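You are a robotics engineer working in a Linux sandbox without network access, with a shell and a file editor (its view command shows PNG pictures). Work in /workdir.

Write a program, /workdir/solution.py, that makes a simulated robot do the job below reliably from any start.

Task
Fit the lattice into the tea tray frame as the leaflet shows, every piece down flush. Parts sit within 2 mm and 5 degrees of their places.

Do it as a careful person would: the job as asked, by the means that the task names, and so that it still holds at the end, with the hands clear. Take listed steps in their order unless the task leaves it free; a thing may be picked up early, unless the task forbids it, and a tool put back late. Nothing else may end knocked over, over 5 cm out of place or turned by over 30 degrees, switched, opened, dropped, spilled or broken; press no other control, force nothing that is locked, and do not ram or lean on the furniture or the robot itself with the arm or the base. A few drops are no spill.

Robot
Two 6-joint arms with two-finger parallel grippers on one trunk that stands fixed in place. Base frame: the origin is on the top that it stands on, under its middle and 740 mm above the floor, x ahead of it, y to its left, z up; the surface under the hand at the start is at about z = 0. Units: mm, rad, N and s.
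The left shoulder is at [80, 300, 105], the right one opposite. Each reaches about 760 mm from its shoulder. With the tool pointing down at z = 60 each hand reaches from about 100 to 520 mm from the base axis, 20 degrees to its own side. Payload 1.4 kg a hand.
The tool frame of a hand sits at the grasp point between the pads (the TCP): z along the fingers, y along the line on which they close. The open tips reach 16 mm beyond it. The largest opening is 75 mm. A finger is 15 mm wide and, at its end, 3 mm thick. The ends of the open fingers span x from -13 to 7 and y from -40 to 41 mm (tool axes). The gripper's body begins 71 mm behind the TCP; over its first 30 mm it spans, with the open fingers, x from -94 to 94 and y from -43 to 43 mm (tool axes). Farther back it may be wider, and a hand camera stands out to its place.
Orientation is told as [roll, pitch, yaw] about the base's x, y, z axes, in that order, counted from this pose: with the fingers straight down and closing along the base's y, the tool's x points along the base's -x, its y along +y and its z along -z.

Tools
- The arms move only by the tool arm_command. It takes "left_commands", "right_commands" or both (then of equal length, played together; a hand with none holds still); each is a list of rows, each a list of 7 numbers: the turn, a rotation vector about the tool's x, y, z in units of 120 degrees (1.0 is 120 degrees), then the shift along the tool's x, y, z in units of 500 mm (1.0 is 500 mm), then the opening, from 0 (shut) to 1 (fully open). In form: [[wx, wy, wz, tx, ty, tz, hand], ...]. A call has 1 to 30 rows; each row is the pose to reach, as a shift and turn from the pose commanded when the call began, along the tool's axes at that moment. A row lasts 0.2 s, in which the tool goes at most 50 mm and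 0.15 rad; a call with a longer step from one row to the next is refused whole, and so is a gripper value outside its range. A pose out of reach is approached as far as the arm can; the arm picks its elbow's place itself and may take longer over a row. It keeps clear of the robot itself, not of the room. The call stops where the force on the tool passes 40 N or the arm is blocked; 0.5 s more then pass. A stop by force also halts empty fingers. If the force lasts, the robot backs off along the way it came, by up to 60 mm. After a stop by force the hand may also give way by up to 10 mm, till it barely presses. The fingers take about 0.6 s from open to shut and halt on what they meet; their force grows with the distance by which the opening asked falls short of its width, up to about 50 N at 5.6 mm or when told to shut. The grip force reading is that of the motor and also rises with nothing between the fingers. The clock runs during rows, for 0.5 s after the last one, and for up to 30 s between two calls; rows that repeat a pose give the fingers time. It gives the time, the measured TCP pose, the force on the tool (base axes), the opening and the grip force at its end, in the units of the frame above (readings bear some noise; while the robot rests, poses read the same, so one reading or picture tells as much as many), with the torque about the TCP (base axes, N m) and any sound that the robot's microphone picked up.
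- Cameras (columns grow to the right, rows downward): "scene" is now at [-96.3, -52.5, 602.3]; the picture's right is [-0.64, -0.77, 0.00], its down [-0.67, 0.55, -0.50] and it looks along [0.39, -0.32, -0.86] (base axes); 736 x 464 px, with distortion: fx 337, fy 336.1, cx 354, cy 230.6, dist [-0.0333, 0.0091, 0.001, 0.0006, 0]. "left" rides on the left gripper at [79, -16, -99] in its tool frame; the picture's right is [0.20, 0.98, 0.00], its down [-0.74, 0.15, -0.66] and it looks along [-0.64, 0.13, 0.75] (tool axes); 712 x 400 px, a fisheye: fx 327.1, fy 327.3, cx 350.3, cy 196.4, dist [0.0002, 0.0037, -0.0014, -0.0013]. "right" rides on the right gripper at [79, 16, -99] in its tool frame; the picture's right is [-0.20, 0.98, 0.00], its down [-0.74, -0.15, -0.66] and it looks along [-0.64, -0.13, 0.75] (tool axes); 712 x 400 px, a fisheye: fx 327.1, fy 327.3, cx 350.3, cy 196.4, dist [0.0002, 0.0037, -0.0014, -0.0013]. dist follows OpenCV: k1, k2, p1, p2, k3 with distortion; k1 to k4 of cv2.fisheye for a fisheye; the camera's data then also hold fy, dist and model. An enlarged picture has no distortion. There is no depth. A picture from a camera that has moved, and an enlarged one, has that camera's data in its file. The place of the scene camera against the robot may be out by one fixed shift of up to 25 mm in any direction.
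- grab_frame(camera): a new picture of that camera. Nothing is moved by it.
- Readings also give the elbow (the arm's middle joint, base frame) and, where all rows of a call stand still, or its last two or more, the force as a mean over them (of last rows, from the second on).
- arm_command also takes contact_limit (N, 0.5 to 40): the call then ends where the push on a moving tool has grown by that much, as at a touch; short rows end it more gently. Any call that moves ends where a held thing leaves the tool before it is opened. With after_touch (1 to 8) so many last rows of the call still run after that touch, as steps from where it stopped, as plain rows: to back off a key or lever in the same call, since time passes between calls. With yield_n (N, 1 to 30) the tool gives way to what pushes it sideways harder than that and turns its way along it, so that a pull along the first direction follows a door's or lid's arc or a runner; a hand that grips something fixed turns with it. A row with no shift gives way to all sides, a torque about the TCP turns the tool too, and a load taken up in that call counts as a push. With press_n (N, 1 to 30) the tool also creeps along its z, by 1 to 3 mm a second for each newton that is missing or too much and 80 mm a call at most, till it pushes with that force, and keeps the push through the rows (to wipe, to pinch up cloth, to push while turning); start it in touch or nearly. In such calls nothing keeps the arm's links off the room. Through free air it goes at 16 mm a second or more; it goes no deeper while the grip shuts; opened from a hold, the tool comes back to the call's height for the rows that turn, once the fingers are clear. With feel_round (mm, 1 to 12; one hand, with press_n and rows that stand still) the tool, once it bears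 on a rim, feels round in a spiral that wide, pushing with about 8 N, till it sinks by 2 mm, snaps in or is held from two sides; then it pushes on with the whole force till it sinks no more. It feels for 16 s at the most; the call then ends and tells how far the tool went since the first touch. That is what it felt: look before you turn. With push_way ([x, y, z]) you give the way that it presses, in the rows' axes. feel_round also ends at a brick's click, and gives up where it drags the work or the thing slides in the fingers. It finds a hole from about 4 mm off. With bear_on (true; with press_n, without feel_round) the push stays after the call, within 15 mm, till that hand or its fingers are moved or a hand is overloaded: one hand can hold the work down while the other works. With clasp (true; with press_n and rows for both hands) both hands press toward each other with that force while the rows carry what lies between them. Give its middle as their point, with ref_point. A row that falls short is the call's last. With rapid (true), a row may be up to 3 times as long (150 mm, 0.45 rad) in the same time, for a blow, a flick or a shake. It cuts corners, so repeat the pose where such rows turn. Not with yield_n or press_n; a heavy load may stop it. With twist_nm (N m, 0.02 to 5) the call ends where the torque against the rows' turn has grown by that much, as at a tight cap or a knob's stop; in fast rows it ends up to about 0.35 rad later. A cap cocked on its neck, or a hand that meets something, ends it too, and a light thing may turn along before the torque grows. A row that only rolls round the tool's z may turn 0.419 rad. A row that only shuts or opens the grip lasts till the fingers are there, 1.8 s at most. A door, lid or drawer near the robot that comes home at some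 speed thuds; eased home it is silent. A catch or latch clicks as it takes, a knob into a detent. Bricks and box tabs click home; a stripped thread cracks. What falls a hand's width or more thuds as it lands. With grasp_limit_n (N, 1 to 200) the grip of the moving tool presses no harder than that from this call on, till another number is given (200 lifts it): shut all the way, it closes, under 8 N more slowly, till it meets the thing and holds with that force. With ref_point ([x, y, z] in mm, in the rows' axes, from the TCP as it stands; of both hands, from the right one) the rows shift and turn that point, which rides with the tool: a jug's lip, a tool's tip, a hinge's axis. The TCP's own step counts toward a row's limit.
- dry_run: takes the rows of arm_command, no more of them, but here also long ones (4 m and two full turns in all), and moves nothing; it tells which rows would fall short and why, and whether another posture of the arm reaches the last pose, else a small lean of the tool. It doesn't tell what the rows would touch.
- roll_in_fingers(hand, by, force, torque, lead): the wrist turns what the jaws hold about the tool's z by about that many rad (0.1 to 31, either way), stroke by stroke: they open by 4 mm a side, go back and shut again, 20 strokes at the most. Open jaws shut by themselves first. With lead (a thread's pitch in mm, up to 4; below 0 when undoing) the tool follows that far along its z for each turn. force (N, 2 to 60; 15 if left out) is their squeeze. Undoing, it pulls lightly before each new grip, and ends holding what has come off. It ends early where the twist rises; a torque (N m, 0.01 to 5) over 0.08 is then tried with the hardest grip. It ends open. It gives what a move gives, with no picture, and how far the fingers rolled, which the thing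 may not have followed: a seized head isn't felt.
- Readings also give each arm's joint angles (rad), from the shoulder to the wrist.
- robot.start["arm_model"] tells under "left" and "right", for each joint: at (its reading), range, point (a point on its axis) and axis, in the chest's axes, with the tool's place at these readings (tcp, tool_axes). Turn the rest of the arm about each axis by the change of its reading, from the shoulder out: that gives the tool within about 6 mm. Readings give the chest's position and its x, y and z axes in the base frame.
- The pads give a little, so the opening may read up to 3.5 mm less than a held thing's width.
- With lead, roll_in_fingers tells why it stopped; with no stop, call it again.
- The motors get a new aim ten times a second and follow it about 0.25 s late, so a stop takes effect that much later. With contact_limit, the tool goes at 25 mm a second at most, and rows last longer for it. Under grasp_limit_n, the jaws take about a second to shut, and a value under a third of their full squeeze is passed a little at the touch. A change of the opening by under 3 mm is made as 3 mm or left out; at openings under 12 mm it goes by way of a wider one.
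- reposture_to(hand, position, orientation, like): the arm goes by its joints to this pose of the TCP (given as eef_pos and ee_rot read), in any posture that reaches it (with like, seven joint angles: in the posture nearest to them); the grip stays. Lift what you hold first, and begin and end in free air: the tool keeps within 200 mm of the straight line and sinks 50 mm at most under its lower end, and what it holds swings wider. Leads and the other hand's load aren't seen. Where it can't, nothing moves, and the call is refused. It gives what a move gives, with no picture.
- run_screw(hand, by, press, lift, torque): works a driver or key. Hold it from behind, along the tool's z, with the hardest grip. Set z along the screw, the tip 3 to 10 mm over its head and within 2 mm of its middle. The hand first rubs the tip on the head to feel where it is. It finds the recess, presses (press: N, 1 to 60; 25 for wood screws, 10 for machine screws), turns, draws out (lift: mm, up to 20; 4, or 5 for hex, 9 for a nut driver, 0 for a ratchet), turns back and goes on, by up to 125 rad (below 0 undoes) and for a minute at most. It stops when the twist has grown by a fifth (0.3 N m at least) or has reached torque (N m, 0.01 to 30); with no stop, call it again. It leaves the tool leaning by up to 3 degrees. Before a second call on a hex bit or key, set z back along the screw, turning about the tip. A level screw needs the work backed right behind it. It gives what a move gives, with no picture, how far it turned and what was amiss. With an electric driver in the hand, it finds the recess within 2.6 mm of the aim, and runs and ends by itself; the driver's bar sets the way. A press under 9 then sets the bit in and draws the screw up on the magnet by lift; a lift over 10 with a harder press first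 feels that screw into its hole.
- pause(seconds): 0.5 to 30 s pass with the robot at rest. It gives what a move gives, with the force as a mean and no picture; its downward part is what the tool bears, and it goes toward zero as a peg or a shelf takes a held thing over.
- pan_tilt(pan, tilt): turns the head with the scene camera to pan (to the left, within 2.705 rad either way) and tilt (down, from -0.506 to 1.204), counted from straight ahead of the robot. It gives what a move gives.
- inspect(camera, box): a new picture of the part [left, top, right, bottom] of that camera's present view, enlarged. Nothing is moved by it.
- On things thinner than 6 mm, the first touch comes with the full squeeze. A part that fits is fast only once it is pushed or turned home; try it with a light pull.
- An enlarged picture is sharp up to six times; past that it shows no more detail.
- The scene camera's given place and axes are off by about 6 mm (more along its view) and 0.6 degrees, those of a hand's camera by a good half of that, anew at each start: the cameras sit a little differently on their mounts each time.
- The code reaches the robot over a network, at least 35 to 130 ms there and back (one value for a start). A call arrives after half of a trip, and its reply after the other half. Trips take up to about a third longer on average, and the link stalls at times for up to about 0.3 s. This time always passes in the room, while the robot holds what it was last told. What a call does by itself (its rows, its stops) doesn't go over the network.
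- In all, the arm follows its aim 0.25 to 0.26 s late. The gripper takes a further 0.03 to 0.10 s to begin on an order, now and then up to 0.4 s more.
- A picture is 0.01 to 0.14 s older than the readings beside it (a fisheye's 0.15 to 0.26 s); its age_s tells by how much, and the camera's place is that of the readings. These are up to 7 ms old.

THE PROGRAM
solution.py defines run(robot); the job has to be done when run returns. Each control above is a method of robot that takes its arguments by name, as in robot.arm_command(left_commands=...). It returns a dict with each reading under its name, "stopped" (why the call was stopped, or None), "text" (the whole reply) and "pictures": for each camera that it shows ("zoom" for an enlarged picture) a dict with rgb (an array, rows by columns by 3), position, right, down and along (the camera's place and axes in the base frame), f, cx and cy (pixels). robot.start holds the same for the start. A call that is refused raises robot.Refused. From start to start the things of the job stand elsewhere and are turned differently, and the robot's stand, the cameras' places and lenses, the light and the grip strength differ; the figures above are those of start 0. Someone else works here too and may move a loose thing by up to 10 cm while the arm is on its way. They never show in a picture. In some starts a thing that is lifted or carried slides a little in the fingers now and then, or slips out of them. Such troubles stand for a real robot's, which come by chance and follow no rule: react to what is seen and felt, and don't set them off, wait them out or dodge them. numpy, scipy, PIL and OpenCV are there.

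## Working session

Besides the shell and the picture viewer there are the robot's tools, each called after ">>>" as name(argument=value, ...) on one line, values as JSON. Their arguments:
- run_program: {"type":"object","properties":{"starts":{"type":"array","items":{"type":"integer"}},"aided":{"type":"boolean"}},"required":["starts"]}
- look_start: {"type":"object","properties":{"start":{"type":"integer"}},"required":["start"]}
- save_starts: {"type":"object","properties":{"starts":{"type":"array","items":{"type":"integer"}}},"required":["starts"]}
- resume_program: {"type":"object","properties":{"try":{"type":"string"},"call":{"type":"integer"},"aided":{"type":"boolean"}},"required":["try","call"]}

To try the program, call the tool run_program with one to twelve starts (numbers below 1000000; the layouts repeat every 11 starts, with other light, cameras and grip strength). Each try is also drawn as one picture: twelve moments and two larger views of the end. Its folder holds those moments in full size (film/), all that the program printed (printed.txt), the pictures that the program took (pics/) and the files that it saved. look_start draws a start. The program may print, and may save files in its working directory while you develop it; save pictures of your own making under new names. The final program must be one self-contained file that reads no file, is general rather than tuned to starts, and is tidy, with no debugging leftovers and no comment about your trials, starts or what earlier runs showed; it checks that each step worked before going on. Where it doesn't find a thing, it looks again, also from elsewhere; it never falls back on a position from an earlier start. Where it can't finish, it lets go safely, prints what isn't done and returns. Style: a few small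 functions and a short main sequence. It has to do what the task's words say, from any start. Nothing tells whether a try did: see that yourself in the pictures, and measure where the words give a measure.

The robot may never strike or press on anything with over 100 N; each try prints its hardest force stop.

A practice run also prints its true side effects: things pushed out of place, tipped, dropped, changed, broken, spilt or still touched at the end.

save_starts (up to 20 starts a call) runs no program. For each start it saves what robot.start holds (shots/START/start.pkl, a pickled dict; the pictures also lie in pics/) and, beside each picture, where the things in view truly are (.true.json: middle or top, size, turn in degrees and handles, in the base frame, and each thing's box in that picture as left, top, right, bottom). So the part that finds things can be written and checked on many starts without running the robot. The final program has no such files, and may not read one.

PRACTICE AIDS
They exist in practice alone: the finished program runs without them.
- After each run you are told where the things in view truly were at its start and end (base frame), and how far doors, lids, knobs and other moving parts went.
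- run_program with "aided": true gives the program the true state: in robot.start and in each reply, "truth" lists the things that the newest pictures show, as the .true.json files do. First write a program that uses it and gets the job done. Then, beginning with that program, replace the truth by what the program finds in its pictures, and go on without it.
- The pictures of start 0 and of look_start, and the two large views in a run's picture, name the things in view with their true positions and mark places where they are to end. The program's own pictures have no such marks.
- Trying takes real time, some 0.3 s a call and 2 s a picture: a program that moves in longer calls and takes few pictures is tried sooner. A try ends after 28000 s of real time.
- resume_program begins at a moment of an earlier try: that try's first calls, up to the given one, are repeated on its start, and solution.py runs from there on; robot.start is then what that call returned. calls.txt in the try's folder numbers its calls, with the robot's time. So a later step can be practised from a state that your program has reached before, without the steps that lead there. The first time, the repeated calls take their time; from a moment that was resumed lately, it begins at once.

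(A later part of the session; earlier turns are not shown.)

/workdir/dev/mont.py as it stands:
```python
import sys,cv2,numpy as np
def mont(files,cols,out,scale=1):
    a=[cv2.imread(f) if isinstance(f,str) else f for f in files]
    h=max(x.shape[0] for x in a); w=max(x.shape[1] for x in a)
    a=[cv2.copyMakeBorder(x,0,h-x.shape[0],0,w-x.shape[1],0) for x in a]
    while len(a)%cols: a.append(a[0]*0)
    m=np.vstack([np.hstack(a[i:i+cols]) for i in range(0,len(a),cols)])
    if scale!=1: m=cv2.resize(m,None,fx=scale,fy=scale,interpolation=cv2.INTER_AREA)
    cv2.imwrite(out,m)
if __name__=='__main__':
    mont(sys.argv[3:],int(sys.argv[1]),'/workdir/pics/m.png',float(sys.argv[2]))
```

```bash
cd /workdir; cat dev/p4_find.py dev/p5_plan.py
```

```text
# ---------------------------------------------------------------- finding things by their colours

# Each surface's colour in the shade and in full light, as logs of (lightness, red / green, green / blue),
# and the scatter of the two ratios about the line between them.
COLOURS = {"board": ((3.00, -0.07, -0.07), (4.90, -0.04, -0.015), (0.035, 0.028)),
           "table": ((5.05, 0.10, 0.02), (5.55, 0.03, 0.005), (0.035, 0.018)),
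           "frame": ((3.64, 0.50, 0.59), (5.41, 0.12, 0.25), (0.045, 0.040)),
           "maple": ((4.25, 0.16, 0.17), (5.55, 0.04, 0.038), (0.030, 0.020)),
           "padauk": ((3.58, 0.92, 0.26), (4.95, 0.58, 0.17), (0.070, 0.055)),
           "walnut": ((2.90, 0.47, 0.20), (4.90, 0.19, 0.09), (0.056, 0.040))}
CELL = 2.0                                   # of the maps of the table


def likeness(colours, cast):
    """How well colours go with each of the surfaces, under a cast that fades in bright places."""
    colours, out = colours - cast * np.clip(3.35 - colours[..., :1] / 2, 0.5, 1), []
    for line in COLOURS.values():
        dark, bright, scatter = map(np.float32, line)
        span = bright - dark
        f = np.clip((colours[..., :1] - dark[0]) / span[0], 0, 1)
        miss = (colours - dark - f * span) / np.float32([0.08, *scatter])
        out.append((1 + (miss * miss).sum(-1) / 6) ** -4 / (scatter.prod() * span[0]))
    return np.stack(out, -1)


def paint(view, board):
    """Gives a view each pixel's share of each surface, with none where the robot or the lens's rim is."""
    logs, size = cv2.GaussianBlur(np.log(view.rgb + 12), (0, 0), 0.8), view.rgb.shape[1::-1]
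    colours = np.dstack([logs.mean(2), logs[..., 0] - logs[..., 1], logs[..., 1] - logs[..., 2]])
    grid = np.stack(np.meshgrid(*[np.arange(2, n, 4) for n in size]), -1)
    rays = view.rays(grid.reshape(-1, 2))
    free, down = view.shows(rays * 400).reshape(grid.shape[:2]), (rays @ view.camera[:3, :3].T).reshape(*grid.shape[:2], 3)
    some, common = colours[2::4, 2::4][free & (down[..., 2] < -0.7)][::7], weights(board=1, table=1, frame=0.5, rest=0.05)
    casts = np.float32([(0, u, v) for u in np.arange(-0.08, 0.09, 0.02) for v in np.arange(-0.1, 0.11, 0.01)])
    like = likeness(colours, max(casts, key=lambda c: np.log(likeness(some, c) @ common + 0.3).sum() - len(some) * 20 * (c @ c)))
    if board:
        ground = view.camera[:3, 3] + down * (BOARD - view.camera[2, 3]) / np.minimum(down[..., 2:], -0.01)
        like[..., list(COLOURS).index("table")] *= cv2.resize(np.float32(board.beyond(ground) > -3), size)
    view.seen = np.float32(cv2.erode(cv2.resize(np.uint8(free), size), np.ones((5, 5))))
    view.surfaces = like / like.sum(-1, keepdims=True) * view.seen[..., None]
    return view


def weights(**by_surface):
    return np.float32([by_surface.get(name, by_surface.get("rest", 0)) for name in COLOURS])


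def plan_of(views, grid, height):
    """Each surface's share among the views that look at the grid's points at this height."""
    points, total = np.dstack([grid, np.full(grid.shape[:2], height)]), 0
    for view in views:
        own = apply(inv(view.camera), points)
        nearness = (250 / np.linalg.norm(own, axis=-1)) ** 3
        total = total + sample(view.surfaces, view.pixels(own)) * nearness[..., None].astype(np.float32)
    return total / (total.sum(-1, keepdims=True) + 0.15)


def match_bars(image, length, width, yaws):
    """For each cell of a map, the best contrast of a bar of this size with its sides and ends, and that bar's yaw."""
    reach = int(np.hypot(length, width) / 2 / CELL) + 12
    x, y = np.meshgrid(*[np.arange(-reach, reach + 1) * CELL] * 2)
    found = []
    for yaw in yaws:
        past_end = abs(x * np.cos(yaw) + y * np.sin(yaw)) - length / 2
        past_side = abs(y * np.cos(yaw) - x * np.sin(yaw)) - width / 2
        parts = [(past_end < 0) & (past_side < 0), (past_end < 0) & (abs(past_side - 11) < 4), (abs(past_end - 14) < 7) & (past_side < 0)]
        kernel = sum(weight * part / part.sum() for weight, part in zip((1, -0.7, -1), parts))
        found.append(cv2.filter2D(image, -1, kernel, borderType=cv2.BORDER_REPLICATE))
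    return np.max(found, 0), np.asarray(yaws)[np.argmax(found, 0)]


def find_frames(views, grid):
    """Rough poses of squares of wood as large as the frame, the likeliest first."""
    wood = plan_of(views, grid, BOARD + RIM / 2) @ weights(frame=1, maple=0.5, padauk=0.5, walnut=0.5)
    contrast, yaws = match_bars(wood, 2 * OUTER, 2 * OUTER, np.arange(-45, 45, 2) * DEG)
    while contrast.max() > 0.2:
        at = np.unravel_index(contrast.argmax(), contrast.shape)
        yield pose((*grid[at], BOARD + RIM), (0, 0, yaws[at]))
        contrast[np.linalg.norm(grid - grid[at], axis=-1) < OUTER] = 0


def find_board(views, grid):
    """The job board as a block: a dark sheet with a narrow pale border."""
    dark = np.uint8(plan_of(views, grid, BOARD) @ weights(board=1, frame=1) > 0.5)
    dark = cv2.morphologyEx(cv2.morphologyEx(dark, cv2.MORPH_OPEN, np.ones((3, 3))), cv2.MORPH_CLOSE, np.ones((11, 11)))
    _, labels, stats, _ = cv2.connectedComponentsWithStats(dark)
    middle, size, turn = cv2.minAreaRect(np.float32(grid[labels == 1 + stats[1:, cv2.CC_STAT_AREA].argmax()]))
    quarters = round(turn / 90)
    return Block(pose((*middle, 0), (0, 0, (turn - 90 * quarters) * DEG)), *np.roll(size, quarters) / 2 + 3.5, BOARD)


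def outline_sums(views, images, kind, poses):
    """For each of a piece's poses, the sum of the images over its outline in the views, in units of solid angle."""
    points, areas = map(np.float32, box_faces(HALF[kind], 4.5 if kind == "walnut" else 6.0))
    total = 0
    for view, image in zip(views, images):
        own = np.float32(inv(view.camera) @ poses)
        turn = own[:, :3, :3].transpose(0, 2, 1)
        at = points @ turn + own[:, None, :3, 3]
        angle = np.maximum(-(at * (areas @ turn)).sum(-1), 0) / (at * at).sum(-1) ** 1.5
        total = total + (sample(image, view.pixels(at)) * angle).sum(1)
    return total


def climb(rate, sigmas):
    """The place near zero where a function of many places at once is highest, and its value there."""
    rng, middle, root = np.random.default_rng(0), np.zeros(len(sigmas)), np.diag(sigmas)
    for _ in range(10):
        tries = middle + rng.normal(size=(140, len(sigmas))) @ root.T
        best = tries[np.argsort(-rate(tries))[:22]]
        middle, root = best.mean(0), np.linalg.cholesky(np.cov(best.T) + 0.2 * root @ root.T)
    return middle, rate(middle[None])[0]


def colour_share(views, kind, T):
    """How much of a piece's outline in the views has its colour."""
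    own = outline_sums(views, [v.surfaces @ weights(**{kind: 1}) for v in views], kind, T[None])[0]
    return own / (outline_sums(views, [v.seen for v in views], kind, T[None])[0] + 1e-3)


def fit_outline(views, kind, guess, bench):
    """The pose near the guess at which a piece covers the most of its own colour.

    Outside the frame, a piece likely rests on the table or the board, level and on one of its faces.
    """
    sights = np.array([outline_sums([v], [v.seen], kind, guess[None])[0] for v in views])
    views, sight = [views[k] for k in np.argsort(-sights)[:7]], np.sort(sights)[-7:].sum() + 1e-4
    evidence = [v.surfaces @ weights(**{kind: 1}, board=-1, table=-1 + 0.7 * (kind == "maple"), rest=-0.4) for v in views]
    sigmas = np.array([5, 4, 4, 4 / LENGTH[kind] + DEG, 4 / LENGTH[kind] + DEG])
    skin, slope, outside = box_faces(HALF[kind] - 0.3, 5.0)[0], -np.arcsin(guess[2, 0]), not bench.in_frame(guess)

    def poses(x, roll):
        T = np.tile(np.eye(4), (len(x), 1, 1))
        T[:, :3, :3] = Rotation.from_euler("xyz", np.c_[np.full(len(x), roll), x[:, 3:] + (slope, 0)]).as_matrix()
        T[:, :3, 3] = x[:, :3]
        return pose(guess[:3, 3], (0, 0, heading(guess))) @ T

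    def rate(x, roll, rarity):
        T = poses(x, roll)
        points = skin @ T[:, :3, :3].transpose(0, 2, 1) + T[:, None, :3, 3]
        gap = (points[..., 2] - BOARD * (bench.board.beyond(points) < -1)).min(1)
        odd = 0.025 * np.clip(abs(gap), 0, 6) + 0.6 * np.clip(abs(T[:, 2, 0]), 0, 0.07)
        return outline_sums(views, evidence, kind, T) / sight - rarity - odd * outside - 0.002 * ((x / sigmas) ** 2).sum(1)

    rolls = {0: 0, 90: 0.02, 45: 0.1, 135: 0.1} if kind == "walnut" else {0: 0, 90: 0.1}
    fits = [(*climb(lambda x: rate(x, roll * DEG, rarity), sigmas), roll) for roll, rarity in rolls.items()]
    x, _, roll = max(fits, key=lambda fit: fit[1])
    return poses(x[None], roll * DEG)[0]


def find_pieces(views, grid, bench, kind, count):
    """Up to so many loose pieces of a kind, the plainest first."""
    board, seated = bench.board, bench.poses(kind)
    heights = BOARD + (RIM - 2) * (Block(bench.frame, OUTER, OUTER, 0).beyond(grid) < 0)
    plan = plan_of(views, grid, heights) @ weights(**{kind: 1})
    contrast, yaws = match_bars(plan, LENGTH[kind], WIDTH + 2, np.arange(0, np.pi, 7 / LENGTH[kind]))
    contrast *= np.where(abs(board.own(grid)[..., 1]) > board.half[1] + 45, 0.5, 1)
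    found = []

    def strike(T, reach):
        contrast[(Block(T, LENGTH[kind] / 2, 0, 0).beyond(grid) < reach) & (abs(np.sin(yaws - heading(T))) < 0.3)] = 0

    for T in seated:
        strike(T, 16)
    for _ in range(count + 12):
        if len(found) == count or contrast.max() < 0.27:
            break
        at = np.unravel_index(contrast.argmax(), contrast.shape)
        guess = pose((*grid[at], heights[at]), (0, 0, yaws[at]))
        T = fit_outline(views, kind, guess, bench)
        apart = [abs(apply(inv(T), S[:3, 3]) / (HALF[kind] + 3)).max() for S in seated + [p.T for p in found]]
        if colour_share(views, kind, T) > 0.55 and min(apart, default=2) > 1:
            found.append(Piece(kind, T, views))
        strike(guess, 11)
    return found


def end_heights(view, kind, seat):
    """How far a piece's ends stand above its seat: the line along which its top shows as an even band of its colour.

    None if there is no such band.
    """
    f, heights, side = np.linspace(0.15, 0.85, 50), np.arange(-7, 30, 0.5), WIDTH / 2 - 0.5 * (kind == "walnut")
    logs, colour = np.log(cv2.GaussianBlur(view.rgb, (0, 0), 0.6) + 12), view.surfaces @ weights(**{kind: 1})

    def along(image, y):
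        points = np.stack(np.broadcast_arrays((2 * f[:, None] - 1) * HALF[kind][0], y, HEIGHT / 2 + heights), -1)
        return sample(image, view.pixels(apply(inv(view.camera) @ seat, points)))

    def step(y, reach):
        return np.tanh(np.linalg.norm(along(logs, y - reach) - along(logs, y + reach), axis=-1) / 0.6)

    band = np.mean([along(colour, y) for y in (-2, 0, 2)], 0) * (step(side, 0.8) + step(-side, 0.8) - step(0, 2)) / 2
    ends = np.array(list(product(range(len(heights)), repeat=2)))
    worth = band[np.arange(len(f)), np.rint(ends @ [1 - f, f]).astype(int)].mean(1)
    return heights[ends[worth.argmax()]] if worth.max() > 0.27 else None


# ---------------------------------------------------------------- where the hand can go

class Bench:
    """What stands on the table: the board, the frame with the pieces seated in it, and the loose pieces."""

    def __init__(self, foot):
        self.foot, self.board, self.frame = foot, None, None
        self.seated, self.loose = [], []     # (kind, place in the frame); pieces

    def poses(self, *kinds):
        return [self.frame @ place for kind, place in self.seated if kind in kinds]

    def frame_shape(self):
        return frame_shape([place for kind, place in self.seated if kind != "walnut"])

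    def in_frame(self, T):
        return Block(self.frame, OUTER, OUTER, 0).beyond(T[:3, 3]) < 0

    def things(self, but=None):
        """Blocks for the frame and the pieces."""
        top, wall = self.frame[2, 3], pose(((OUTER + INNER) / 2, 0, 0))
        return ([Block(self.frame, OUTER, OUTER, top - HEIGHT)]
                + [Block(self.frame @ pose(turn=(0, 0, k * np.pi / 2)) @ wall, (OUTER - INNER) / 2, OUTER, top) for k in range(4)]
                + [Block(self.frame @ place, *HALF[kind][:2], top) for kind, place in self.seated]
                + [piece.block() for piece in self.loose if piece is not but])

    def blocks(self, piece):
        """All that the hand must miss at this piece. Other people's things may lie behind the board and past its ends."""
        (x, y), board = self.board.half, self.board.T
        fences = [Block(board @ pose((x + 225, 0, 0)), 200, 2 * y, 60), Block(board @ pose((x + 275, 0, 0)), 200, 2 * y, 400),
                  Block(board @ pose((0, y + 245, 0)), 2 * x, 200, 35), Block(board @ pose((0, -y - 245, 0)), 2 * x, 200, 35)]
        blocks = ([self.board, Block(pose((*self.foot, 0)), 40, 108, 8)] + self.things(piece)
                  + [fence for fence in fences if fence.beyond(piece.T[:3, 3]) > 12])
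        return [block for block in blocks if block.beyond(piece.T[:3, 3]) < 220]


def room(points, blocks):
    """How far the points could move sideways before they meet a block; below zero if they are in one or in the table."""
    if points[:, 2].min() < 0.3:
        return -1.0
    return min(block.beyond(points[points[:, 2] < block.top + 0.3]).min(initial=50) for block in blocks)


def pointing(T, turn, pitch=0, shift=(0, 0, 0)):
    """The tool with its fingertips at T, turned about T's z, shifted, and pointing against that z but for a pitch in degrees."""
    return T @ pose(turn=(0, 0, turn)) @ tool_at(shift, 0, pitch * DEG) @ pose((0, 0, -TIP))


class Grasp:
    """A way to set the fingers at a piece: about its sides, about its ends, or behind it to push it along."""

    def __init__(self, way, tool, opening, gap, cost, push=np.zeros(3)):
        self.way, self.tool, self.opening, self.gap, self.cost, self.push = way, tool, opening, gap, cost, push

    def rate(self, blocks):
        """Adds to the cost what tightness is worth, and tells whether the hand has room at all."""
        points = apply(self.tool, gripper_skin(self.opening))
        free = min(self.gap, *(room(points + f * self.push, blocks) for f in np.linspace(0, 1, 1 + 6 * self.push.any())))
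        self.cost += 20 / max(free, 0.1)
        return free > 1

    def hover(self, arm, piece):
        """A pose above it from which the camera sees the piece past the fingers."""
        def raised(T):
            return lifted(T, max(piece.block().top + 22, 46) - apply(T, gripper_skin(OPEN))[:, 2].min())
        ahead = apply(inv(raised(self.tool)) @ piece.T, SHAPES[piece.kind].corners)[:, 0].max()
        return raised(arm.eased(raised(self.tool @ pose((max(ahead - 50, -20), 0, 0)))))


def side_grasps(piece):
    """Groups of grasps about a piece's sides; those of a group differ only in depth and opening.

    Fingers that come askew turn a diagonal straight as they shut.
    """
    T, width, height = piece.unrolled()
    strip, upright = piece.kind != "walnut", piece.upright()
    offsets = {25.5: 0, -25.5: 2, 76.5: 20, -76.5: 20} if strip else {0: 0, 14: 14, -14: 14}
    depths = {height - 2: 0, height - 4: 3} if not upright else {13: 0, 10: 2, 7: 5} if strip else {10: 0, 7: 3}
    for way, pitch, skew, offset in product((1, -1), (0, -8, 15, -15, 30, -30), (0,) if strip else (0, 0.3, -0.3, 0.6, -0.6), offsets):
        cost = 20 * (not upright) + offsets[offset] + (pitch / 7) ** 2 + 30 * abs(skew)
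        tool = pointing(T @ pose((-way * offset, 0, height / 2)), np.arccos(way) + skew, pitch)
        span = width / np.cos(skew) + 24 * np.tan(abs(skew))
        yield [Grasp("sides", pose(-depth * T[:3, 2]) @ tool, span + 2 * gap, gap, cost + depths[depth])
               for depth, gap in product(depths, (9, 6, 4, 2.5))]


def end_grasps(piece):
    """Grasps about a diagonal's ends. From the steepest, a turn of the hand stands a lying one up."""
    T, _, height = piece.unrolled()
    for turn, pitch in product((np.pi / 2, -np.pi / 2), (39, 0, 15, -15, 30, -30)):
        cost = 0 if pitch == 39 and not piece.upright() else 24 + abs(pitch) / 5
        tool = pointing(T, turn, pitch, (1.5 * (pitch == 39), 0, 0))
        lowest = apply(inv(T) @ tool, gripper_skin(OPEN))[:, 2].min()
        yield [Grasp("ends", pose(T[:3, 2] * (rise - height / 2 - lowest)) @ tool, LENGTH["walnut"] + 2 * gap, gap, cost + rise)
               for rise, gap in product((1.2, 2.4), (8, 5))]


def shoves(piece, bench):
    """Ways to push a diagonal along the ground, with the fingertips a little apart, to where the arm reaches more easily."""
    block, ground, blocks = piece.block(), piece.block().top - piece.unrolled()[2], bench.blocks(piece)
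    skin = apply(lifted(piece.T, 2.5), box_faces(HALF[piece.kind], 5)[0])
    for quarter, length in product(range(4), (45, 90)):
        behind = block.T @ pose(turn=(0, 0, quarter * np.pi / 2)) @ pose((-block.half[quarter % 2] - 5, 0, ground + 3))
        push = length * behind[:3, 0]
        before, after = (abs(np.linalg.norm((piece.T[:3, 3] + f * push)[:2] - bench.foot) - 330) for f in (0, 1))
        if after < before and all(room(skin + f * push, blocks) > -2 for f in np.linspace(0, 1, 10)):
            for yaw, lean in product(np.arange(12) * np.pi / 6, (0, 15, 30)):
                tool = inv(behind) @ leant(behind @ tool_at((0, 0, 0), yaw), bench.foot, -lean)
                tips = apply(tool, gripper_skin(6))
                x, y, z = tips[tips[:, 2] < tips[:, 2].min() + 6].T
                cost = 150 + lean / 5 + 10 * abs(np.sin(2 * yaw)) + (after - before) / 2
                yield [Grasp("shove", behind @ pose((-x.max(), -y.mean(), -z.min())) @ tool, 6, 6, cost, push)]


def plan_grasp(arm, bench, piece):
    """The cheapest grasp that has room and is in reach, or None."""
    groups, blocks = list(side_grasps(piece)), bench.blocks(piece)
    if piece.kind == "walnut":
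        groups += [*end_grasps(piece), *shoves(piece, bench)]
    groups = [[grasp for grasp in group if grasp.rate(blocks)] for group in groups]
    for grasp in sorted((min(group, key=lambda g: g.cost) for group in groups if group), key=lambda g: g.cost):
        path = [pose(f * grasp.push) @ grasp.tool for f in np.linspace(0, 1, 1 + 2 * grasp.push.any())]
        if arm.reaches(grasp.hover(arm, piece), arm.eased(lifted(grasp.tool, 30)), *path, opening=grasp.opening):
            return grasp
    return None


def free_spots(bench, kind, height):
    """Points at this height over the board, first those with room for a piece, near the frame and in easy reach."""
    spots = apply(bench.board.T, [(x, y, height) for x, y in product(*[np.arange(70 - h, h - 69, 20) for h in bench.board.half])])
    free = np.min([block.beyond(spots) for block in bench.things()], axis=0).clip(None, LENGTH[kind] / 2 + 35)
    from_foot, from_frame = (np.linalg.norm(spots[:, :2] - at, axis=1) for at in (bench.foot, bench.frame[:2, 3]))
    return spots[np.argsort(abs(from_foot - 330) / 4 + from_frame / 20 - free)[:40]]


def plan_rest(arm, bench, held):
    """The tool's pose that sets the held piece on a free part of the board: upright if the hand can turn so far."""
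    pitches = np.arange(-45, 42) * DEG
    ups = abs(np.array([(tool_at((0, 0, 0), 0, pitch) @ held.T)[2, 1:3] for pitch in pitches]))
    face = int(ups[:, 1].max() > np.cos(16 * DEG))
    pitch = pitches[(ups[:, face] - 1e-4 * abs(pitches)).argmax()]
    own = tool_at((0, 0, 0), 0, pitch) @ held.T
    height = BOARD + own[2, 3] - apply(own, SHAPES[held.kind].corners)[:, 2].min()
    for spot, turn, flip in product(free_spots(bench, held.kind, height), np.array([0, 30, -30, 60, -60, 90]) * DEG, (0, np.pi)):
        out = spot[:2] - bench.foot
        tool = tool_at((0, 0, 0), np.arctan2(out[1], out[0]) + turn + flip - heading(own), pitch)
        tool = pose(spot - (tool @ held.T)[:3, 3]) @ tool
        piece = Piece(held.kind, tool @ held.T)
        blocks, skin = bench.blocks(piece)[1:], apply(piece.T, box_faces(HALF[held.kind], 6)[0])
        if (bench.board.beyond(skin).max() < -5 and room(skin, blocks) > 18
                and room(lifted(tool, 3)[:3, 3] + gripper_skin(OPEN) @ tool[:3, :3].T, blocks) > 8 and arm.reaches(lifted(tool, 25), tool)):
            return tool
    return None
```

```bash
cd /workdir; cat dev/p6_job.py
```

```text
# ---------------------------------------------------------------- the job

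class Lost(Exception):
    """Something is not where it was thought to be."""


class Job:
    def __init__(self, robot):
        self.arm = Arm(robot)
        self.bench = Bench(self.arm.base)
        self.held = None                     # the piece in the fingers, its pose told in the tool's frame
        self.surveys = 0
        self.grid = self.arm.base + np.stack(np.meshgrid(np.arange(-60, 480, CELL), np.arange(-500, 480, CELL)), -1)


def places():
    """The leaflet's steps in their order: each piece's kind and its pose in the frame."""
    z = -HEIGHT / 2
    steps = [("maple", pose((k * PITCH, 0, z), (0, 0, np.pi / 2))) for k in (1, 0, -1)]
    steps += [("padauk", pose((0, k * PITCH, z))) for k in (1, 0, -1)]
    for far, (x, y) in product((1, -1), ((1.5, 0.5), (1.5, -0.5), (0.5, 1.5), (0.5, -1.5))):
        steps.append(("walnut", pose((far * x * PITCH, y * PITCH, z), (0, 0, -far * np.sign(y) * np.pi / 4))))
    return steps


def move(job, target, within=3.0):
    """Travels to a pose; nothing should stop the arm, and a held piece should come along."""
    job.arm.travel(target, within)
    check_hold(job)
    if job.arm.state["stopped"] or np.linalg.norm((job.arm.hand() - target)[:3, 3]) > within + 10:
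        raise Lost("the arm was stopped on its way")


def check_hold(job):
    if job.held and job.arm.width() < 4:
        job.held = None
        raise Lost("the piece has left the fingers")


def cover_held(job, view, margin):
    """Marks what the held piece hides in a view."""
    if job.held:
        view.covers.append((view.hand @ job.held.T, SHAPES[job.held.kind].solids, margin))
    return view


def fit_frame(view, shape, frame, sigmas, searches=1):
    """Fits the frame in a view; the doubt is about the hand's pose."""
    A = carry_over(inv(frame) @ view.camera @ view.hand)
    return fit_edges(view, shape, inv(view.camera) @ frame, A @ spread(*sigmas) @ A.T, searches)


def sightings(views, shape, frame, sigmas, searches):
    fits = [(view, fit_frame(view, shape, frame, sigmas, searches)) for view in views]
    return [(view, fit) for view, fit in fits if fit.share > 0.88 and fit.count > 150]


def sweep(job):
    """Views of all the table before the arm, from other places each time."""
    arm, views = job.arm, []
    radius, offset = ((250, 0), (290, 10), (225, -10))[job.surveys % 3]
    job.surveys += 1
    for side, bearings in ((90, range(-75, 51, 25)), (-90, range(70, -56, -25))):
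        for bearing in (np.array(bearings) + offset) * DEG:
            arm.travel(tool_at((*arm.base + radius * np.array([np.cos(bearing), np.sin(bearing)]), 150), bearing + side * DEG), 10)
            views.append(cover_held(job, arm.look(), 4))
    return views


def calibrate(job, views):
    """Finds the frame, and from how it shows in far and near views, the errors of the arm and its camera."""
    arm, shape = job.arm, SHAPES["frame"]
    for frame in find_frames([paint(view, None) for view in views], job.grid):
        seen = sightings(views, shape, frame, (8, 8, 7, 3.5, 3.5, 3.5), 2)
        if len(seen) >= 3:
            break
    else:
        raise Lost("the frame is not to be seen")
    tips = [tip for tip in map(fingertips, views) if tip is not None]
    frame, views = arm.calibrate(seen, np.median(tips, 0) if tips else None, frame), list(views)
    for yaw, pitch in ((-1.5, 0), (0, 0.3), (0, -0.4), (1.5, 0)):
        arm.travel(tool_at(frame[:3, 3] + (0, 0, 65), yaw, pitch), 5)
        views.append(arm.look())
    tips = [tip for tip in map(fingertips, views) if tip is not None]
    seen = sightings([arm.place_view(view) for view in views], shape, frame, (3, 3, 3, 1, 1, 1), 1)
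    if len(seen) < 6 or sum(view in views[-4:] for view, _ in seen) < 3:
        arm.errors[:] = 0
        raise Lost("the frame is not seen clearly")
    job.bench.frame = arm.calibrate(seen, np.median(tips, 0) if tips else None, frame)
    for view in views:
        arm.place_view(view)


def follow_frame(job, views):
    """Finds the frame again, turned by as little as may be."""
    bench = job.bench
    for frame in (bench.frame, *find_frames(views, job.grid)):
        quarters = round((heading(bench.frame) - heading(frame)) / (np.pi / 2))
        seen = sightings(views, bench.frame_shape(), frame @ pose(turn=(0, 0, quarters * np.pi / 2)), (3, 3, 2, 0.7, 0.7, 1.5), 1)
        if len(seen) >= 2:
            view, fit = max(seen, key=lambda sighting: sighting[1].count)
            bench.frame = pose((*(view.camera @ fit.T)[:2, 3], BOARD + RIM), (0, 0, heading(view.camera @ fit.T)))
            return
    raise Lost("the frame is not to be seen")


def survey(job):
    """Looks at the whole table: finds the frame, the board and the pieces that are still to be fitted."""
    arm, bench = job.arm, job.bench
    if not job.held:
        arm.grip(max(arm.width(), 0) + 6)
        arm.rise(np.clip(70 - arm.hand()[2, 3], 0, None))
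        arm.travel(arm.way_out(arm.hand())[-1], 10)
        arm.opening = OPEN
    views = sweep(job)
    if bench.board is None:
        calibrate(job, views)
        bench.board = find_board(views, job.grid)
    follow_frame(job, [paint(view, bench.board) for view in views])
    bench.loose = []
    for kind in LENGTH:
        count = sum(k == kind for k, _ in places()) - len(bench.poses(kind)) - bool(job.held and job.held.kind == kind)
        bench.loose += find_pieces(views, job.grid, bench, kind, count) if count else []
    bench.loose.sort(key=lambda piece: (not bench.in_frame(piece.T), not piece.upright(), bench.board.beyond(piece.T[:3, 3]) > -20))


def see_piece(job, piece):
    """Finds a loose piece again from close by."""
    view = paint(job.arm.look(), job.bench.board)
    for views in (piece.views + [view], [view]):
        T = fit_outline(views, piece.kind, piece.T, job.bench)
        if colour_share([view], piece.kind, T) > 0.65:
            fit = fit_edges(view, SHAPES[piece.kind], inv(view.camera) @ T, spread(2.5, 2, 0.5, 0.5, 0.3, 1.2))
            piece.T, piece.views = view.camera @ fit.T if abs(T[2, 1]) < 0.3 and fit.share > 0.5 else T, views
            return
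    raise Lost(f"a {piece.kind} piece is not where it was")


def approach(job, kind):
    """Goes above a loose piece of the kind, and returns it with a grasp that is planned from close by."""
    for piece in [piece for piece in job.bench.loose if piece.kind == kind]:
        grasp = plan_grasp(job.arm, job.bench, piece)
        for last in (False, False, True):
            if grasp is None:
                break
            job.arm.opening, before = grasp.opening if kind == "walnut" else OPEN, grasp
            move(job, grasp.hover(job.arm, piece))
            see_piece(job, piece)
            grasp = plan_grasp(job.arm, job.bench, piece)
            if grasp and (last or (abs(six(inv(before.tool) @ grasp.tool)) < (20, 20, 20, 0.3, 0.3, 0.3)).all()):
                return piece, grasp
    raise Lost(f"no {kind} piece can be grasped")


def as_held(hand, piece, way, width):
    """A piece's pose in the tool's frame once the fingers have squared it up."""
    T = inv(hand) @ (piece.T if way == "ends" else piece.unrolled()[0])
    if way == "ends":
        along = np.array([0.0, 1.0, 0.0])
        up = unit(T[:3, 2] * (1, 0, 1))
    else:
        along = unit(T[:3, 0] * (1, 0, 1)) * -np.sign(T[0, 0])
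        up = np.cross(along, (0, 1, 0)) if width < 13 else np.array([0.0, 1.0, 0.0])
    T[:3] = np.c_[along, np.cross(up, along), up, T[:3, 3] * (1, 0, 1)]
    return Piece(piece.kind, T)


def pick(job, kind):
    """Takes a loose piece of the kind, or pushes one to where it can be taken."""
    arm = job.arm
    piece, grasp = approach(job, kind)
    arm.opening = grasp.opening
    above = piece.block().top + 4 - apply(grasp.tool, gripper_skin(grasp.opening))[:, 2].min()
    move(job, arm.eased(lifted(grasp.tool, above + 12)))
    arm.settle(arm.eased(lifted(grasp.tool, above)), 1.0, 2)
    arm.settle(grasp.tool, 0.8, 2, stride=8)
    job.bench.loose.remove(piece)
    if grasp.way == "shove":
        arm.aim = arm.told()
        arm.lead(*[pose(f * grasp.push) @ grasp.tool for f in (0.5, 1)], stride=4, hold=1)
        job.bench.loose.insert(0, Piece(kind, pose(grasp.push - 7 * unit(grasp.push)) @ piece.T))
        arm.rise(30)
        return
    arm.grip(0)
    low, high = (50, 60) if grasp.way == "ends" else (5, 21)
    if not low < arm.width() < high:
        raise Lost(f"the fingers have missed a {kind} piece")
    job.held = as_held(arm.hand(), piece, grasp.way, arm.width())
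    arm.rise(30)
    check_hold(job)
    if job.bench.in_frame(piece.T):
        try:
            see_frame(job, cover_held(job, arm.look(), 4))
        except Lost:
            arm.lead(grasp.tool, stride=4)
            release(job, grasp.opening)
            raise Lost("a piece sticks in the frame")


def ready(held):
    """Whether a piece is held upright, level and near its middle, as fitting it needs."""
    tips = apply(inv(held.T), (0, 0, TIP))
    return (abs(six(DOWN @ held.T)[3:]) < (0.1, 0.31, 0.1)).all() and abs(tips[0]) < (6 if held.kind == "walnut" else 45)


def see_held(job, view):
    """Measures how the piece lies in the fingers. Tells whether it can be fitted so."""
    held = job.held
    fit = fit_edges(view, SHAPES[held.kind], view.hand @ held.T, spread(2, 0.4, 0.6, 0.4, 0.3, 0.3))
    if fit.share > 0.5:
        held.T = inv(view.hand) @ fit.T
    return fit.share > 0.5 and ready(held)


def see_diagonal(job):
    """Measures the held diagonal over the plain board, since it hardly shows against the lattice's shade."""
    spot = free_spots(job.bench, "walnut", BOARD + 55)[0]
    move(job, tool_at(spot, np.arctan2(*(spot[:2] - job.arm.base)[::-1])), 10)
    return see_held(job, job.arm.look())


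def see_frame(job, view):
    """Measures where the frame stands, as seen from the hand's present pose."""
    for sigmas, searches in (((2, 2, 2, 0.7, 0.7, 0.7), 1), ((6, 6, 2, 0.7, 0.7, 3), 2)):
        fit = fit_frame(view, job.bench.frame_shape(), job.bench.frame, sigmas, searches)
        if fit.share > 0.7:
            job.bench.frame = view.camera @ fit.T
            return
    raise Lost("the frame is not where it was")


def release(job, opening):
    job.held = None
    job.arm.grip(opening)
    job.arm.rise(30)


def set_down(job):
    """Sets the held piece on the board, to take it again in a better grip."""
    arm, held = job.arm, job.held
    tool = plan_rest(arm, job.bench, held)
    if tool is None:
        raise Lost("there is no room to set a piece down")
    move(job, lifted(tool, 25))
    arm.settle(lifted(tool, 5), 1.0, 2, stride=10)
    arm.aim = arm.told()
    arm.lead(lifted(tool, -4), stride=3)
    check_hold(job)
    job.bench.loose.insert(0, Piece(held.kind, arm.hand() @ held.T))
    release(job, arm.width() + 14)


def over(job, place, height):
    """The tool's pose that has the held piece's bottom so high above the frame's top at its place."""
    return job.bench.frame @ lifted(place, HEIGHT + height) @ inv(job.held.T)


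def misfit(job, place):
    """How the held piece lies from its place, in the place's axes."""
    return six(inv(job.bench.frame @ place) @ job.arm.hand() @ job.held.T)


def step_down(job, place, *heights):
    """Corrects the held piece's pose in small steps down, so that the joints never turn back."""
    for height in heights:
        job.arm.settle(over(job, place, height), 0, 1, stride=3)
    check_hold(job)


def line_up(job, place):
    """Brings the held piece just above its place. Tells whether it still lies well in the fingers."""
    arm = job.arm
    move(job, over(job, place, 15))
    view = arm.look()
    if job.held.kind != "walnut" and not see_held(job, view):
        return False
    see_frame(job, cover_held(job, view, 1.5))
    step_down(job, place, 12, 9, 7)
    see_frame(job, cover_held(job, arm.look(), 1.5))
    for again in range(4):
        step_down(job, place, *(14, 10, 7)[:3 * bool(again)], 5.2, 3.6, 2.2)
        if np.hypot(*misfit(job, place)[:2] / (1, 1.3 if job.held.kind == "walnut" else 2)) < 0.55 + 0.1 * again:
            break
    arm.aim = arm.told()
    return True


def drop_strip(job, place):
    """Rests the strip on the frame and sweeps it to and fro with loose fingers, so that it falls into its slots."""
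    arm = job.arm
    arm.lead(over(job, place, -2), stride=2)
    tool = over(job, place, 0)
    tool = lifted(tool, job.bench.frame[2, 3] + 2.5 - apply(tool, gripper_skin(WIDTH))[:, 2].min())
    job.held = None
    arm.grip(WIDTH + 3.5)
    arm.lead(tool, stride=3)
    strokes = [(0, 4.5), (0, -4.5), (3, 5.5), (3, -5.5), (-3, 5.5), (-3, -5.5), (0, 5.5), (0, 0)]
    arm.lead(*[tool @ pose((x, y, 0)) for x, y in strokes], stride=2)
    release(job, 22)
    return True


def sink_diagonal(job, place):
    """Lowers the diagonal into its cell. If it stands on the lattice instead, it stays in the fingers."""
    arm = job.arm
    step_down(job, place, 0.6, -1, -3, -5.5)
    arm.aim = arm.told()
    if misfit(job, place)[2] > HEIGHT - 2.5:
        arm.rise(25)
        return False
    arm.lead(over(job, place, -HEIGHT - 5), stride=3, hold=1)
    release(job, WIDTH + 5)
    return True


def insert(job, place):
    """Puts the held piece into its place. Tells whether it was let go there."""
    arm = job.arm
    usable = ready(job.held) and (job.held.kind != "walnut" or see_diagonal(job))
    ways = [place @ pose(turn=(0, 0, turn)) for turn in (0, np.pi)] if usable else []
    ways.sort(key=lambda way: -arm.solve(over(job, way, 0))[1])
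    way = next((way for way in ways if arm.reaches(over(job, way, 15), over(job, way, -HEIGHT))), None)
    if way is None or not line_up(job, way):
        set_down(job)
        return False
    return (sink_diagonal if job.held.kind == "walnut" else drop_strip)(job, way)


def measure_seat(job, kind, place):
    """Looks at a place from both sides and returns how far the ends of the piece there stand proud."""
    arm, bench, found = job.arm, job.bench, []
    arm.opening = 0
    for side in (1, -1):
        spots = [pointing(bench.frame @ place, turn, 0, (15 * (kind == "walnut"), side * np.cos(turn) * off - arm.mount[1, 3], 41))
                 for off, turn in product((85, 60), (0, np.pi))]
        spots.sort(key=lambda T: abs(arm.solve(T)[0][5] - arm.joints()[5]) > 1.5)
        spot = next((T for T in spots if arm.reaches(T)), None)
        if spot is not None:
            move(job, spot, 5)
            view = paint(arm.look(), bench.board)
            see_frame(job, view)
            found.append(end_heights(view, kind, bench.frame @ place))
    return np.mean([ends for ends in found if ends is not None] or [(-HEIGHT, -HEIGHT)], axis=0)


def press(job, kind, place):
    """Presses a piece down with the shut fingertips."""
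    arm = job.arm
    for offset in (-PITCH, PITCH) if kind == "padauk" else (0,):
        spots = [pointing(job.bench.frame @ place @ pose((offset, 0, HEIGHT / 2)), turn) for turn in (0, np.pi)]
        tool = max(spots, key=lambda T: arm.solve(T)[1])
        move(job, lifted(tool, 18), 1.0)
        arm.aim = arm.told()
        arm.lead(lifted(tool, -10), stride=3, hold=2)
        arm.lead(lifted(tool, 18), stride=8)


def is_seated(job, kind, place):
    """Tells whether a piece lies flush in its place, after a press if it is in but seems proud."""
    ends = measure_seat(job, kind, place)
    if -3 < ends.min() and 1.3 < ends.max() < 10:
        press(job, kind, place)
        ends = measure_seat(job, kind, place)
    return abs(ends).max() < 3


def confirm(job, kind, place):
    """Counts a place as filled if a piece lies flush in it."""
    bench = job.bench
    if not is_seated(job, kind, place):
        return False
    bench.seated.append((kind, place))
    bench.loose = [piece for piece in bench.loose if np.linalg.norm((piece.T - bench.frame @ place)[:3, 3]) > 12]
    return True


def fit_piece(job, kind, place):
    """Fills one place of the lattice, looking at the whole table again whenever something is amiss."""
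    lost = job.bench.board is None
    for _ in range(16):
        try:
            if lost:
                survey(job)
                lost = False
                if not job.held and confirm(job, kind, place):
                    return True
            if not job.held:
                pick(job, kind)
            if job.held and insert(job, place):
                if confirm(job, kind, place):
                    return True
                raise Lost(f"a {kind} piece has not gone into its place")
        except Lost as trouble:
            print(f"Looking again: {trouble}.")
            lost = True
    return False


def review(job):
    """Looks once more at every fitted piece and returns the kinds of those that are not flush."""
    for again in range(3):
        try:
            if again:
                survey(job)
            return [kind for kind, place in job.bench.seated if not is_seated(job, kind, place)]
        except Lost as trouble:
            print(f"Looking again: {trouble}.")
    return [kind for kind, _ in job.bench.seated]


def withdraw(job):
    """Sets down what is still held and takes the hand up and away from the frame."""
    arm = job.arm
    try:
        if job.held:
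            set_down(job)
    except Lost as trouble:
        print(f"A piece could not be set down: {trouble}.")
    arm.travel(tool_at((*arm.base + (180, -230), 140), -0.9), 10)


def run(robot):
    job, steps = Job(robot), places()
    while steps and fit_piece(job, *steps[0]):
        steps.pop(0)
    undone = [kind for kind, _ in steps] or review(job)
    withdraw(job)
    print(f"Not fitted or not flush: {', '.join(undone)}." if undone else "All pieces are fitted and flush.")
```

```bash
cd /workdir; cat dev/tracer.py; cat dev/sum.sh; cut -c1-220 runs/030_start53/out.txt | head -70; tail -5 runs/030_start53/printed.txt; ls runs/030_start53 | head -60
```

```text
"""dev wrapper: logs and draws what core does"""
import sys,time,traceback,copy; sys.path.insert(0,'/workdir/dev')
import core; from dbg import *
np.set_printoptions(precision=1,suppress=True,linewidth=200)
S=dict(n=0,job=None,t0=time.time(),calls=0)
def V(x): return '['+' '.join(f'{v:.1f}' for v in x)+']'
def log(*a):
    t=S['job'].arm.state['t'] if S['job'] else 0
    print(f'{t:.0f}',*[V(x) if isinstance(x,np.ndarray) else f'{x:.2f}' if isinstance(x,(float,np.floating)) else x for x in a],flush=True)
def tr(T): return S.get('off',np.eye(4))@T
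def P(T):
    T=tr(T); return f"({T[0,3]:.0f},{T[1,3]:.0f},{T[2,3]:.0f} y{heading(T)/DEG:.0f} p{np.degrees(np.arcsin(np.clip(T[2,0],-1,1))):.0f} r{np.degrees(np.arctan2(T[2,1],T[2,2])):.0f})"
def wrap(name,after=None,before=None,obj=core):
    f=getattr(obj,name)
    def g(*a,**k):
        if before: before(*a,**k)
        r=f(*a,**k)
        if after: after(r,*a,**k)
        return r
    setattr(obj,name,g)
def save(view,items,tag):
    im=bgr(view,1.5)
    for sh,T in items:
        cov=view.covers; view.covers=cov[:2]; draw(im,view,sh,T,s=1.5); view.covers=cov
    cv2.imwrite(f"d{S['n']:03d}_{tag}.jpg",im); S['n']+=1; return S['n']-1
def slim(v):
    return dict(rgb=v.rgb.astype(np.uint8),**{k:x for k,x in v.__dict__.items() if k not in('rgb','tones','surfaces','seen')})
def fat(d):
    v=View(dict(rgb=d['rgb'],f=1,cx=0,cy=0,right=(1,0,0),down=(0,1,0),along=(0,0,1),position=(0,0,0))); v.__dict__.update({k:x for k,x in d.items() if k!='rgb'}); return v
def keep(tag,view,**k):
    b=S['job'].bench
    with open('rec.pkl','ab') as f: pickle.dump(dict(tag=tag,n=S['n']-1,view=slim(view),board=b.board,frame=b.frame,seated=list(b.seated),off=S.get('off'),truth=S.get('truth'),**k),f)
def records(run,tag=None):
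    with open(f'/workdir/runs/{run}/rec.pkl','rb') as f:
        while True:
            try: r=pickle.load(f)
            except EOFError: return
            if tag in(None,r['tag']): r['view']=fat(r['view']); yield r
def truth(kind=None): return [t for t in S.get('truth',[]) if kind is None or t['name'].startswith(kind)]
def nearest(kind,T):
    U=truth(kind); return min(U,key=lambda u:np.linalg.norm(np.subtract(u['centre'],tr(T)[:3,3]))) if U else None
def near(kind,T):
    u=nearest(kind,T); return '' if not u else "TRUE({:.0f},{:.0f},{:.0f} y{:.0f} t{})".format(*u['centre'],u['yaw'],u['tilt'])
def dump(job,name):
    j=copy.copy(job); j.arm=copy.copy(job.arm); j.arm.robot=None; j.arm.state={k:v for k,v in job.arm.state.items() if k not in('pictures',)}
    j.bench=copy.copy(job.bench); j.bench.loose=[Piece(p.kind,p.T) for p in job.bench.loose]
    pickle.dump((j,S.get('off')),open(name,'wb'))
def proxy(robot):
    class R:
        def __getattr__(s,k): return getattr(robot,k)
        def grab_frame(s,**k):
            r=robot.grab_frame(**k); S['truth']=r.get('truth',[]); S['calls']+=1; return r
        def arm_command(s,**k):
            r=robot.arm_command(**k); S['calls']+=1
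            if r['stopped'] or 'out of reach' in r['text']: log('STOP',r['stopped'],'at',P(tcp(r)@DOWN),np.array(r['right_joint angles']),'rows',len(list(k.values())[0]),'' if r['stopped'] else r['text'][-150:].replace('\n','|'))
            elif 'thud' in r['text'] or 'heard' in r['text']: log('SOUND',r['text'][-100:].replace('\n',' | '))
            return r
        def dry_run(s,**k):
            S['dry']=S.get('dry',0)+1; S['calls']+=1; r=robot.dry_run(**k); S['drytext']=r['text']; return r
    return R()
def install():
    sys.stdout=open('out.txt','w')
    J=core.Job.__init__
    def init(self,robot):
        if 'resume' in S:
            j,S['off']=pickle.load(open(S['resume'],'rb')); self.__dict__.update(j.__dict__); self.arm.robot=proxy(robot)
        else: J(self,proxy(robot))
        S['job']=self
    core.Job.__init__=init
    def cal(r,job,views):
        S['off']=pose((320,-300,32))@inv(job.bench.frame); log('cal',S.pop('si'),job.bench.frame[:3,3],job.arm.errors[13:16])
    wrap('calibrate',cal)
    wrap('sightings',lambda r,v,*a:S.setdefault('si',[]).append(len(r)))
    def sv(r,job):
        old=S.get('old',[]); new=[p for p in job.bench.loose if not any(np.linalg.norm((p.T-T)[:3,3])<5 for T in old)]
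        if not old: new=[p for p in new if not p.upright() or abs(p.T[2,0])>.1]
        S['old']=[p.T for p in job.bench.loose]; log('survey',len(job.bench.loose),*[p.kind[0]+P(p.T) for p in new],'frame',P(job.bench.frame))
    def sb(job):
        if job.surveys>=S.get('most',7): raise KeyboardInterrupt
    wrap('survey',sv,sb)
    def fe(r,view,shape,guess,cov,searches=1): S['fit']=(view,shape,r)
    wrap('fit_edges',fe)
    wrap('colour_share',lambda r,views,kind,T:S.update(cs=(views[-1],T,r)))
    sp=core.see_piece
    def see_piece(job,piece):
        b=piece.T
        try: sp(job,piece)
        finally:
            v,T,r=S['cs']; n=save(v,[(SHAPES[piece.kind],inv(v.camera)@T)],'piece'); keep('piece',v,kind=piece.kind,T=T,guess=b); log('see',n,piece.kind[0],P(b),'->',P(piece.T),r,len(piece.views),near(piece.kind,T))
    core.see_piece=see_piece
    def pg(g,arm,bench,piece):
        if g is None: log('plan NONE',P(piece.T),'dry',S.pop('dry',0))
        elif g.cost>8: log('plan',g.way,P(g.tool@DOWN),f'open {g.opening:.0f} cost {g.cost:.0f} dry',S.pop('dry',0))
    wrap('plan_grasp',pg)
    wrap('as_held',lambda r,hand,piece,way,w:log('got w',w,deg(six(DOWN@r.T))[[0,2,4]]))
    wrap('plan_rest',lambda r,arm,bench,held:log('rest',None if r is None else P(r@DOWN)+' piece '+P(r@held.T)))
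    def sh(r,job,view):
        f=S['fit'][2]; n=save(view,[(SHAPES[job.held.kind],f.T)],'held'); keep('held',view,kind=job.held.kind,guess=S['hg'],T=job.held.T)
        W=view.camera@f.T; u=nearest(job.held.kind,W); d=None if not u else tr(W)[:3,:3].T@(u['centre']-tr(W)[:3,3])
        log('held' if r else 'held BAD',n,f'{f.share:.2f}/{f.count}',deg(six(DOWN@inv(view.hand)@f.T)),*([] if not u else ['true-',d,'t',u['tilt'],'SLID'*bool(abs(d[2])>3 or 2<abs(min(u['tilt'],180-u['tilt'])-abs(np.degrees(np.arcsin(W[2,0])))))]))
    wrap('see_held',sh,lambda job,view:S.update(hg=job.held.T))
    sf=core.see_frame
    def see_frame(job,view):
        b=job.bench.frame
        try: sf(job,view)
        finally:
            _,shp,f=S['fit']; d=deg(six(inv(b)@job.bench.frame))
            if f.share<.9 or abs(d[:3]).max()>5: log('frame?',save(view,[(shp,f.T)],'frame'),f.share,f.count,d)
    core.see_frame=see_frame
    wrap('step_down',lambda r,job,place,*h:h[-1]<3 and S['ln'].append(V(misfit(job,place)[:2])))
    wrap('line_up',lambda r,job,place:r and log('lined',*S['ln']),lambda job,place:S.update(ln=[]))
    def ch(job):
        if S.get('sink') is not None and job.held: S['sunk']=deg(misfit(job,S['sink']))
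    wrap('check_hold',None,ch)
    wrap('sink_diagonal',lambda r,job,place:(S.update(sink=None),log('sunk' if r else 'ON LATTICE',S['sunk'])),lambda job,place:S.update(sink=place))
    def pe(r,view,kind,seat):
        n=save(view,[(SHAPES[kind],inv(view.camera)@seat)],'seat'); keep('seat',view,kind=kind,seat=seat); S.setdefault('se',[]).extend([n,r])
    wrap('end_heights',pe)
    wrap('measure_seat',lambda r,job,kind,place:log('seat',r,*S.pop('se',[]),near(kind,job.bench.frame@place)))
    wrap('press',None,lambda *a:log('PRESS'))
    def fp(r,job,kind,place):
        n=len(job.bench.seated); dump(job,f'state{n}.pkl'); log('DONE' if r else 'FAILED',kind,n,'call',S['calls'],'real',round(time.time()-S['t0']))
    wrap('fit_piece',fp)
    if 'resume' in S:
        f=core.fit_piece; S['k']=0
        def skip(job,*a):
            S['k']+=1; return True if S['k']<=len(job.bench.seated) else f(job,*a)
        core.fit_piece=skip
def run(robot,main=None):
    install()
    try: (main or core.run)(robot)
    except (Exception,KeyboardInterrupt) as e: print('Error',''.join(traceback.format_exc().splitlines(True)[-7:]) if not isinstance(e,KeyboardInterrupt) else 'too many surveys')
    if S.get('off') is not None:
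        S['job'].arm.robot.grab_frame(camera='scene'); check()
    sys.stdout.flush()
def check():
    U=truth(); bad=[]; t=truth('tea')
    if not t: return
    F=pose((*t[0]['centre'][:2],32),(0,0,((t[0]['yaw']+45)%90-45)*DEG))
    for kind,place in core.places():
        T=F@place; c=[u for u in U if u['name'].startswith(kind) and np.linalg.norm(u['centre']-T[:3,3])<2.3 and abs(np.sin(u['yaw']*DEG-heading(T)))<.07]
        if not c: bad.append(kind[0]+P(inv(S['off'])@T))
    if U: log('VERDICT','ok' if not bad else f'missing {len(bad)}',*bad[:3])
for d in /workdir/runs/$1_start*; do echo -n "== ${d##*start}: "; grep -E "DONE|FAILED|Look|LATT|PRESS|NONE|BAD|SLID|STOP|SOUND|Error|All |Not |VERDICT|frame\?|shove" $d/out.txt | cut -c1-${2:-130} | awk '/DONE/{printf "%s%s ",substr($3,1,1),$4; next}{printf "\n   %s ",$0}' | head -${3:-24}; echo; done
46 cal [7, 14] [299.9 -303.6 32.0] [-3.7 1.9 -0.7]
46 survey 14 w(145,-295,13 y151 p-10 r0) w(278,-713,4 y-1 p-0 r90) frame (320,-300,32 y0 p0 r0)
68 seat [-18.0 -18.0] 0 None 1 None TRUE(365,-49,18 y-177 t0)
75 see 2 m (366,-49,18 y3 p-0 r0) -> (366,-49,18 y2 p-0 r-0) 0.87 13 TRUE(365,-49,18 y-177 t0)
84 got w 8.20 [25.6 -10.6 -0.2]
92 held 3 0.87/120 [25.0 0.0 -10.7 -0.1 -0.2 0.1] true- [1.2 -0.6 -0.3] t 1 
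105 lined [-0.8 0.4] [0.0 0.5]
125 seat [0.0 0.5] 4 [0.0 0.0] 5 [0.0 1.0] TRUE(371,-300,23 y-90 t0)
125 DONE maple 1 call 81 real 192
132 see 6 m (281,-5,19 y-0 p1 r0) -> (281,-5,18 y-0 p0 r-0) 0.93 13 TRUE(280,-5,18 y0 t0)
141 got w 8.20 [26.3 -11.4 0.1]
150 held 7 0.86/120 [26.4 0.0 -11.4 -0.0 0.2 0.1] true- [-0.0 -0.2 -0.2] t 0 
163 lined [-0.4 -1.1] [0.2 -0.0]
183 seat [-0.2 0.2] 8 [0.0 0.5] 9 [-0.5 0.0] TRUE(320,-300,23 y90 t0)
183 DONE maple 2 call 123 real 230
190 see 10 m (322,17,18 y-0 p0 r0) -> (323,17,18 y0 p0 r0) 0.89 13 TRUE(323,17,18 y-180 t0)
198 got w 8.20 [25.3 -11.0 -0.0]
206 held 11 0.86/119 [26.3 -0.1 -11.1 -0.1 -0.0 -0.0] true- [-0.0 0.6 -0.2] t 1 
220 lined [-0.8 -0.5] [0.1 -0.8]
240 seat [-1.5 -1.5] 12 None 13 [-1.5 -1.5] TRUE(266,-300,36 y90 t53)
240 DONE maple 3 call 166 real 277
247 see 14 p (282,-641,18 y-0 p-0 r0) -> (280,-641,18 y-0 p-0 r-0) 0.91 13 TRUE(280,-640,18 y0 t0)
255 got w 8.20 [24.7 -10.3 0.0]
262 held 15 0.91/86 [25.3 -0.2 -10.4 -0.1 0.0 0.2] true- [-1.0 1.0 1.5] t 1 
262 frame? 16 0.79 593 [0.7 -0.9 -0.3 -0.0 -0.0 -0.2]
265 frame? 17 0.82 569 [-0.3 1.0 0.2 0.0 0.0 0.1]
268 lined [-0.1 0.5]
285 frame? 18 0.78 655 [0.5 -0.9 -0.8 0.1 -0.1 -0.2]
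288 frame? 20 0.80 569 [-0.5 0.6 1.4 0.1 0.0 0.2]
288 seat [27.2 2.8] 19 [26.0 2.5] 21 [28.5 3.0] TRUE(320,-248,38 y0 t7)
calls.txt
d000_seat.jpg
d001_seat.jpg
d002_piece.jpg
d003_held.jpg
d004_seat.jpg
d005_seat.jpg
d006_piece.jpg
d007_held.jpg
d008_seat.jpg
d009_seat.jpg
d010_piece.jpg
d011_held.jpg
d012_seat.jpg
d013_seat.jpg
d014_piece.jpg
d015_held.jpg
d016_frame.jpg
d017_frame.jpg
d018_frame.jpg
d019_seat.jpg
d020_frame.jpg
d021_seat.jpg
film
film.png
out.txt
pics
printed.txt
rec.pkl
solution.py
state1.pkl
state2.pkl
state3.pkl
```

```bash
cd /workdir; cat runs/030_start53/printed.txt | tail; tail -22 runs/030_start53/calls.txt | cut -c1-200; python dev/mont.py 2 0.7 runs/030_start53/d011_held.jpg runs/030_start53/d012_seat.jpg runs/030_start53/d013_seat.jpg runs/030_start53/d021_seat.jpg; free -g; nproc
```

```text
205 296.3 s grab_frame
206 297.9 s arm_command
207 298.0 s grab_frame
208 299.6 s arm_command
209 299.6 s grab_frame
210 301.2 s arm_command
211 301.3 s grab_frame
212 302.9 s arm_command
213 302.9 s grab_frame
214 306.5 s arm_command
215 309.7 s arm_command
216 309.7 s grab_frame
217 311.5 s arm_command
218 311.6 s grab_frame
219 313.2 s arm_command
220 313.2 s grab_frame
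221 314.8 s arm_command
222 314.9 s grab_frame
223 316.4 s arm_command
224 316.5 s grab_frame
225 318.1 s arm_command
226 318.1 s grab_frame
               total        used        free      shared  buff/cache   available
Mem:               3           0           2           0           0           3
Swap:              0           0           0
2
```

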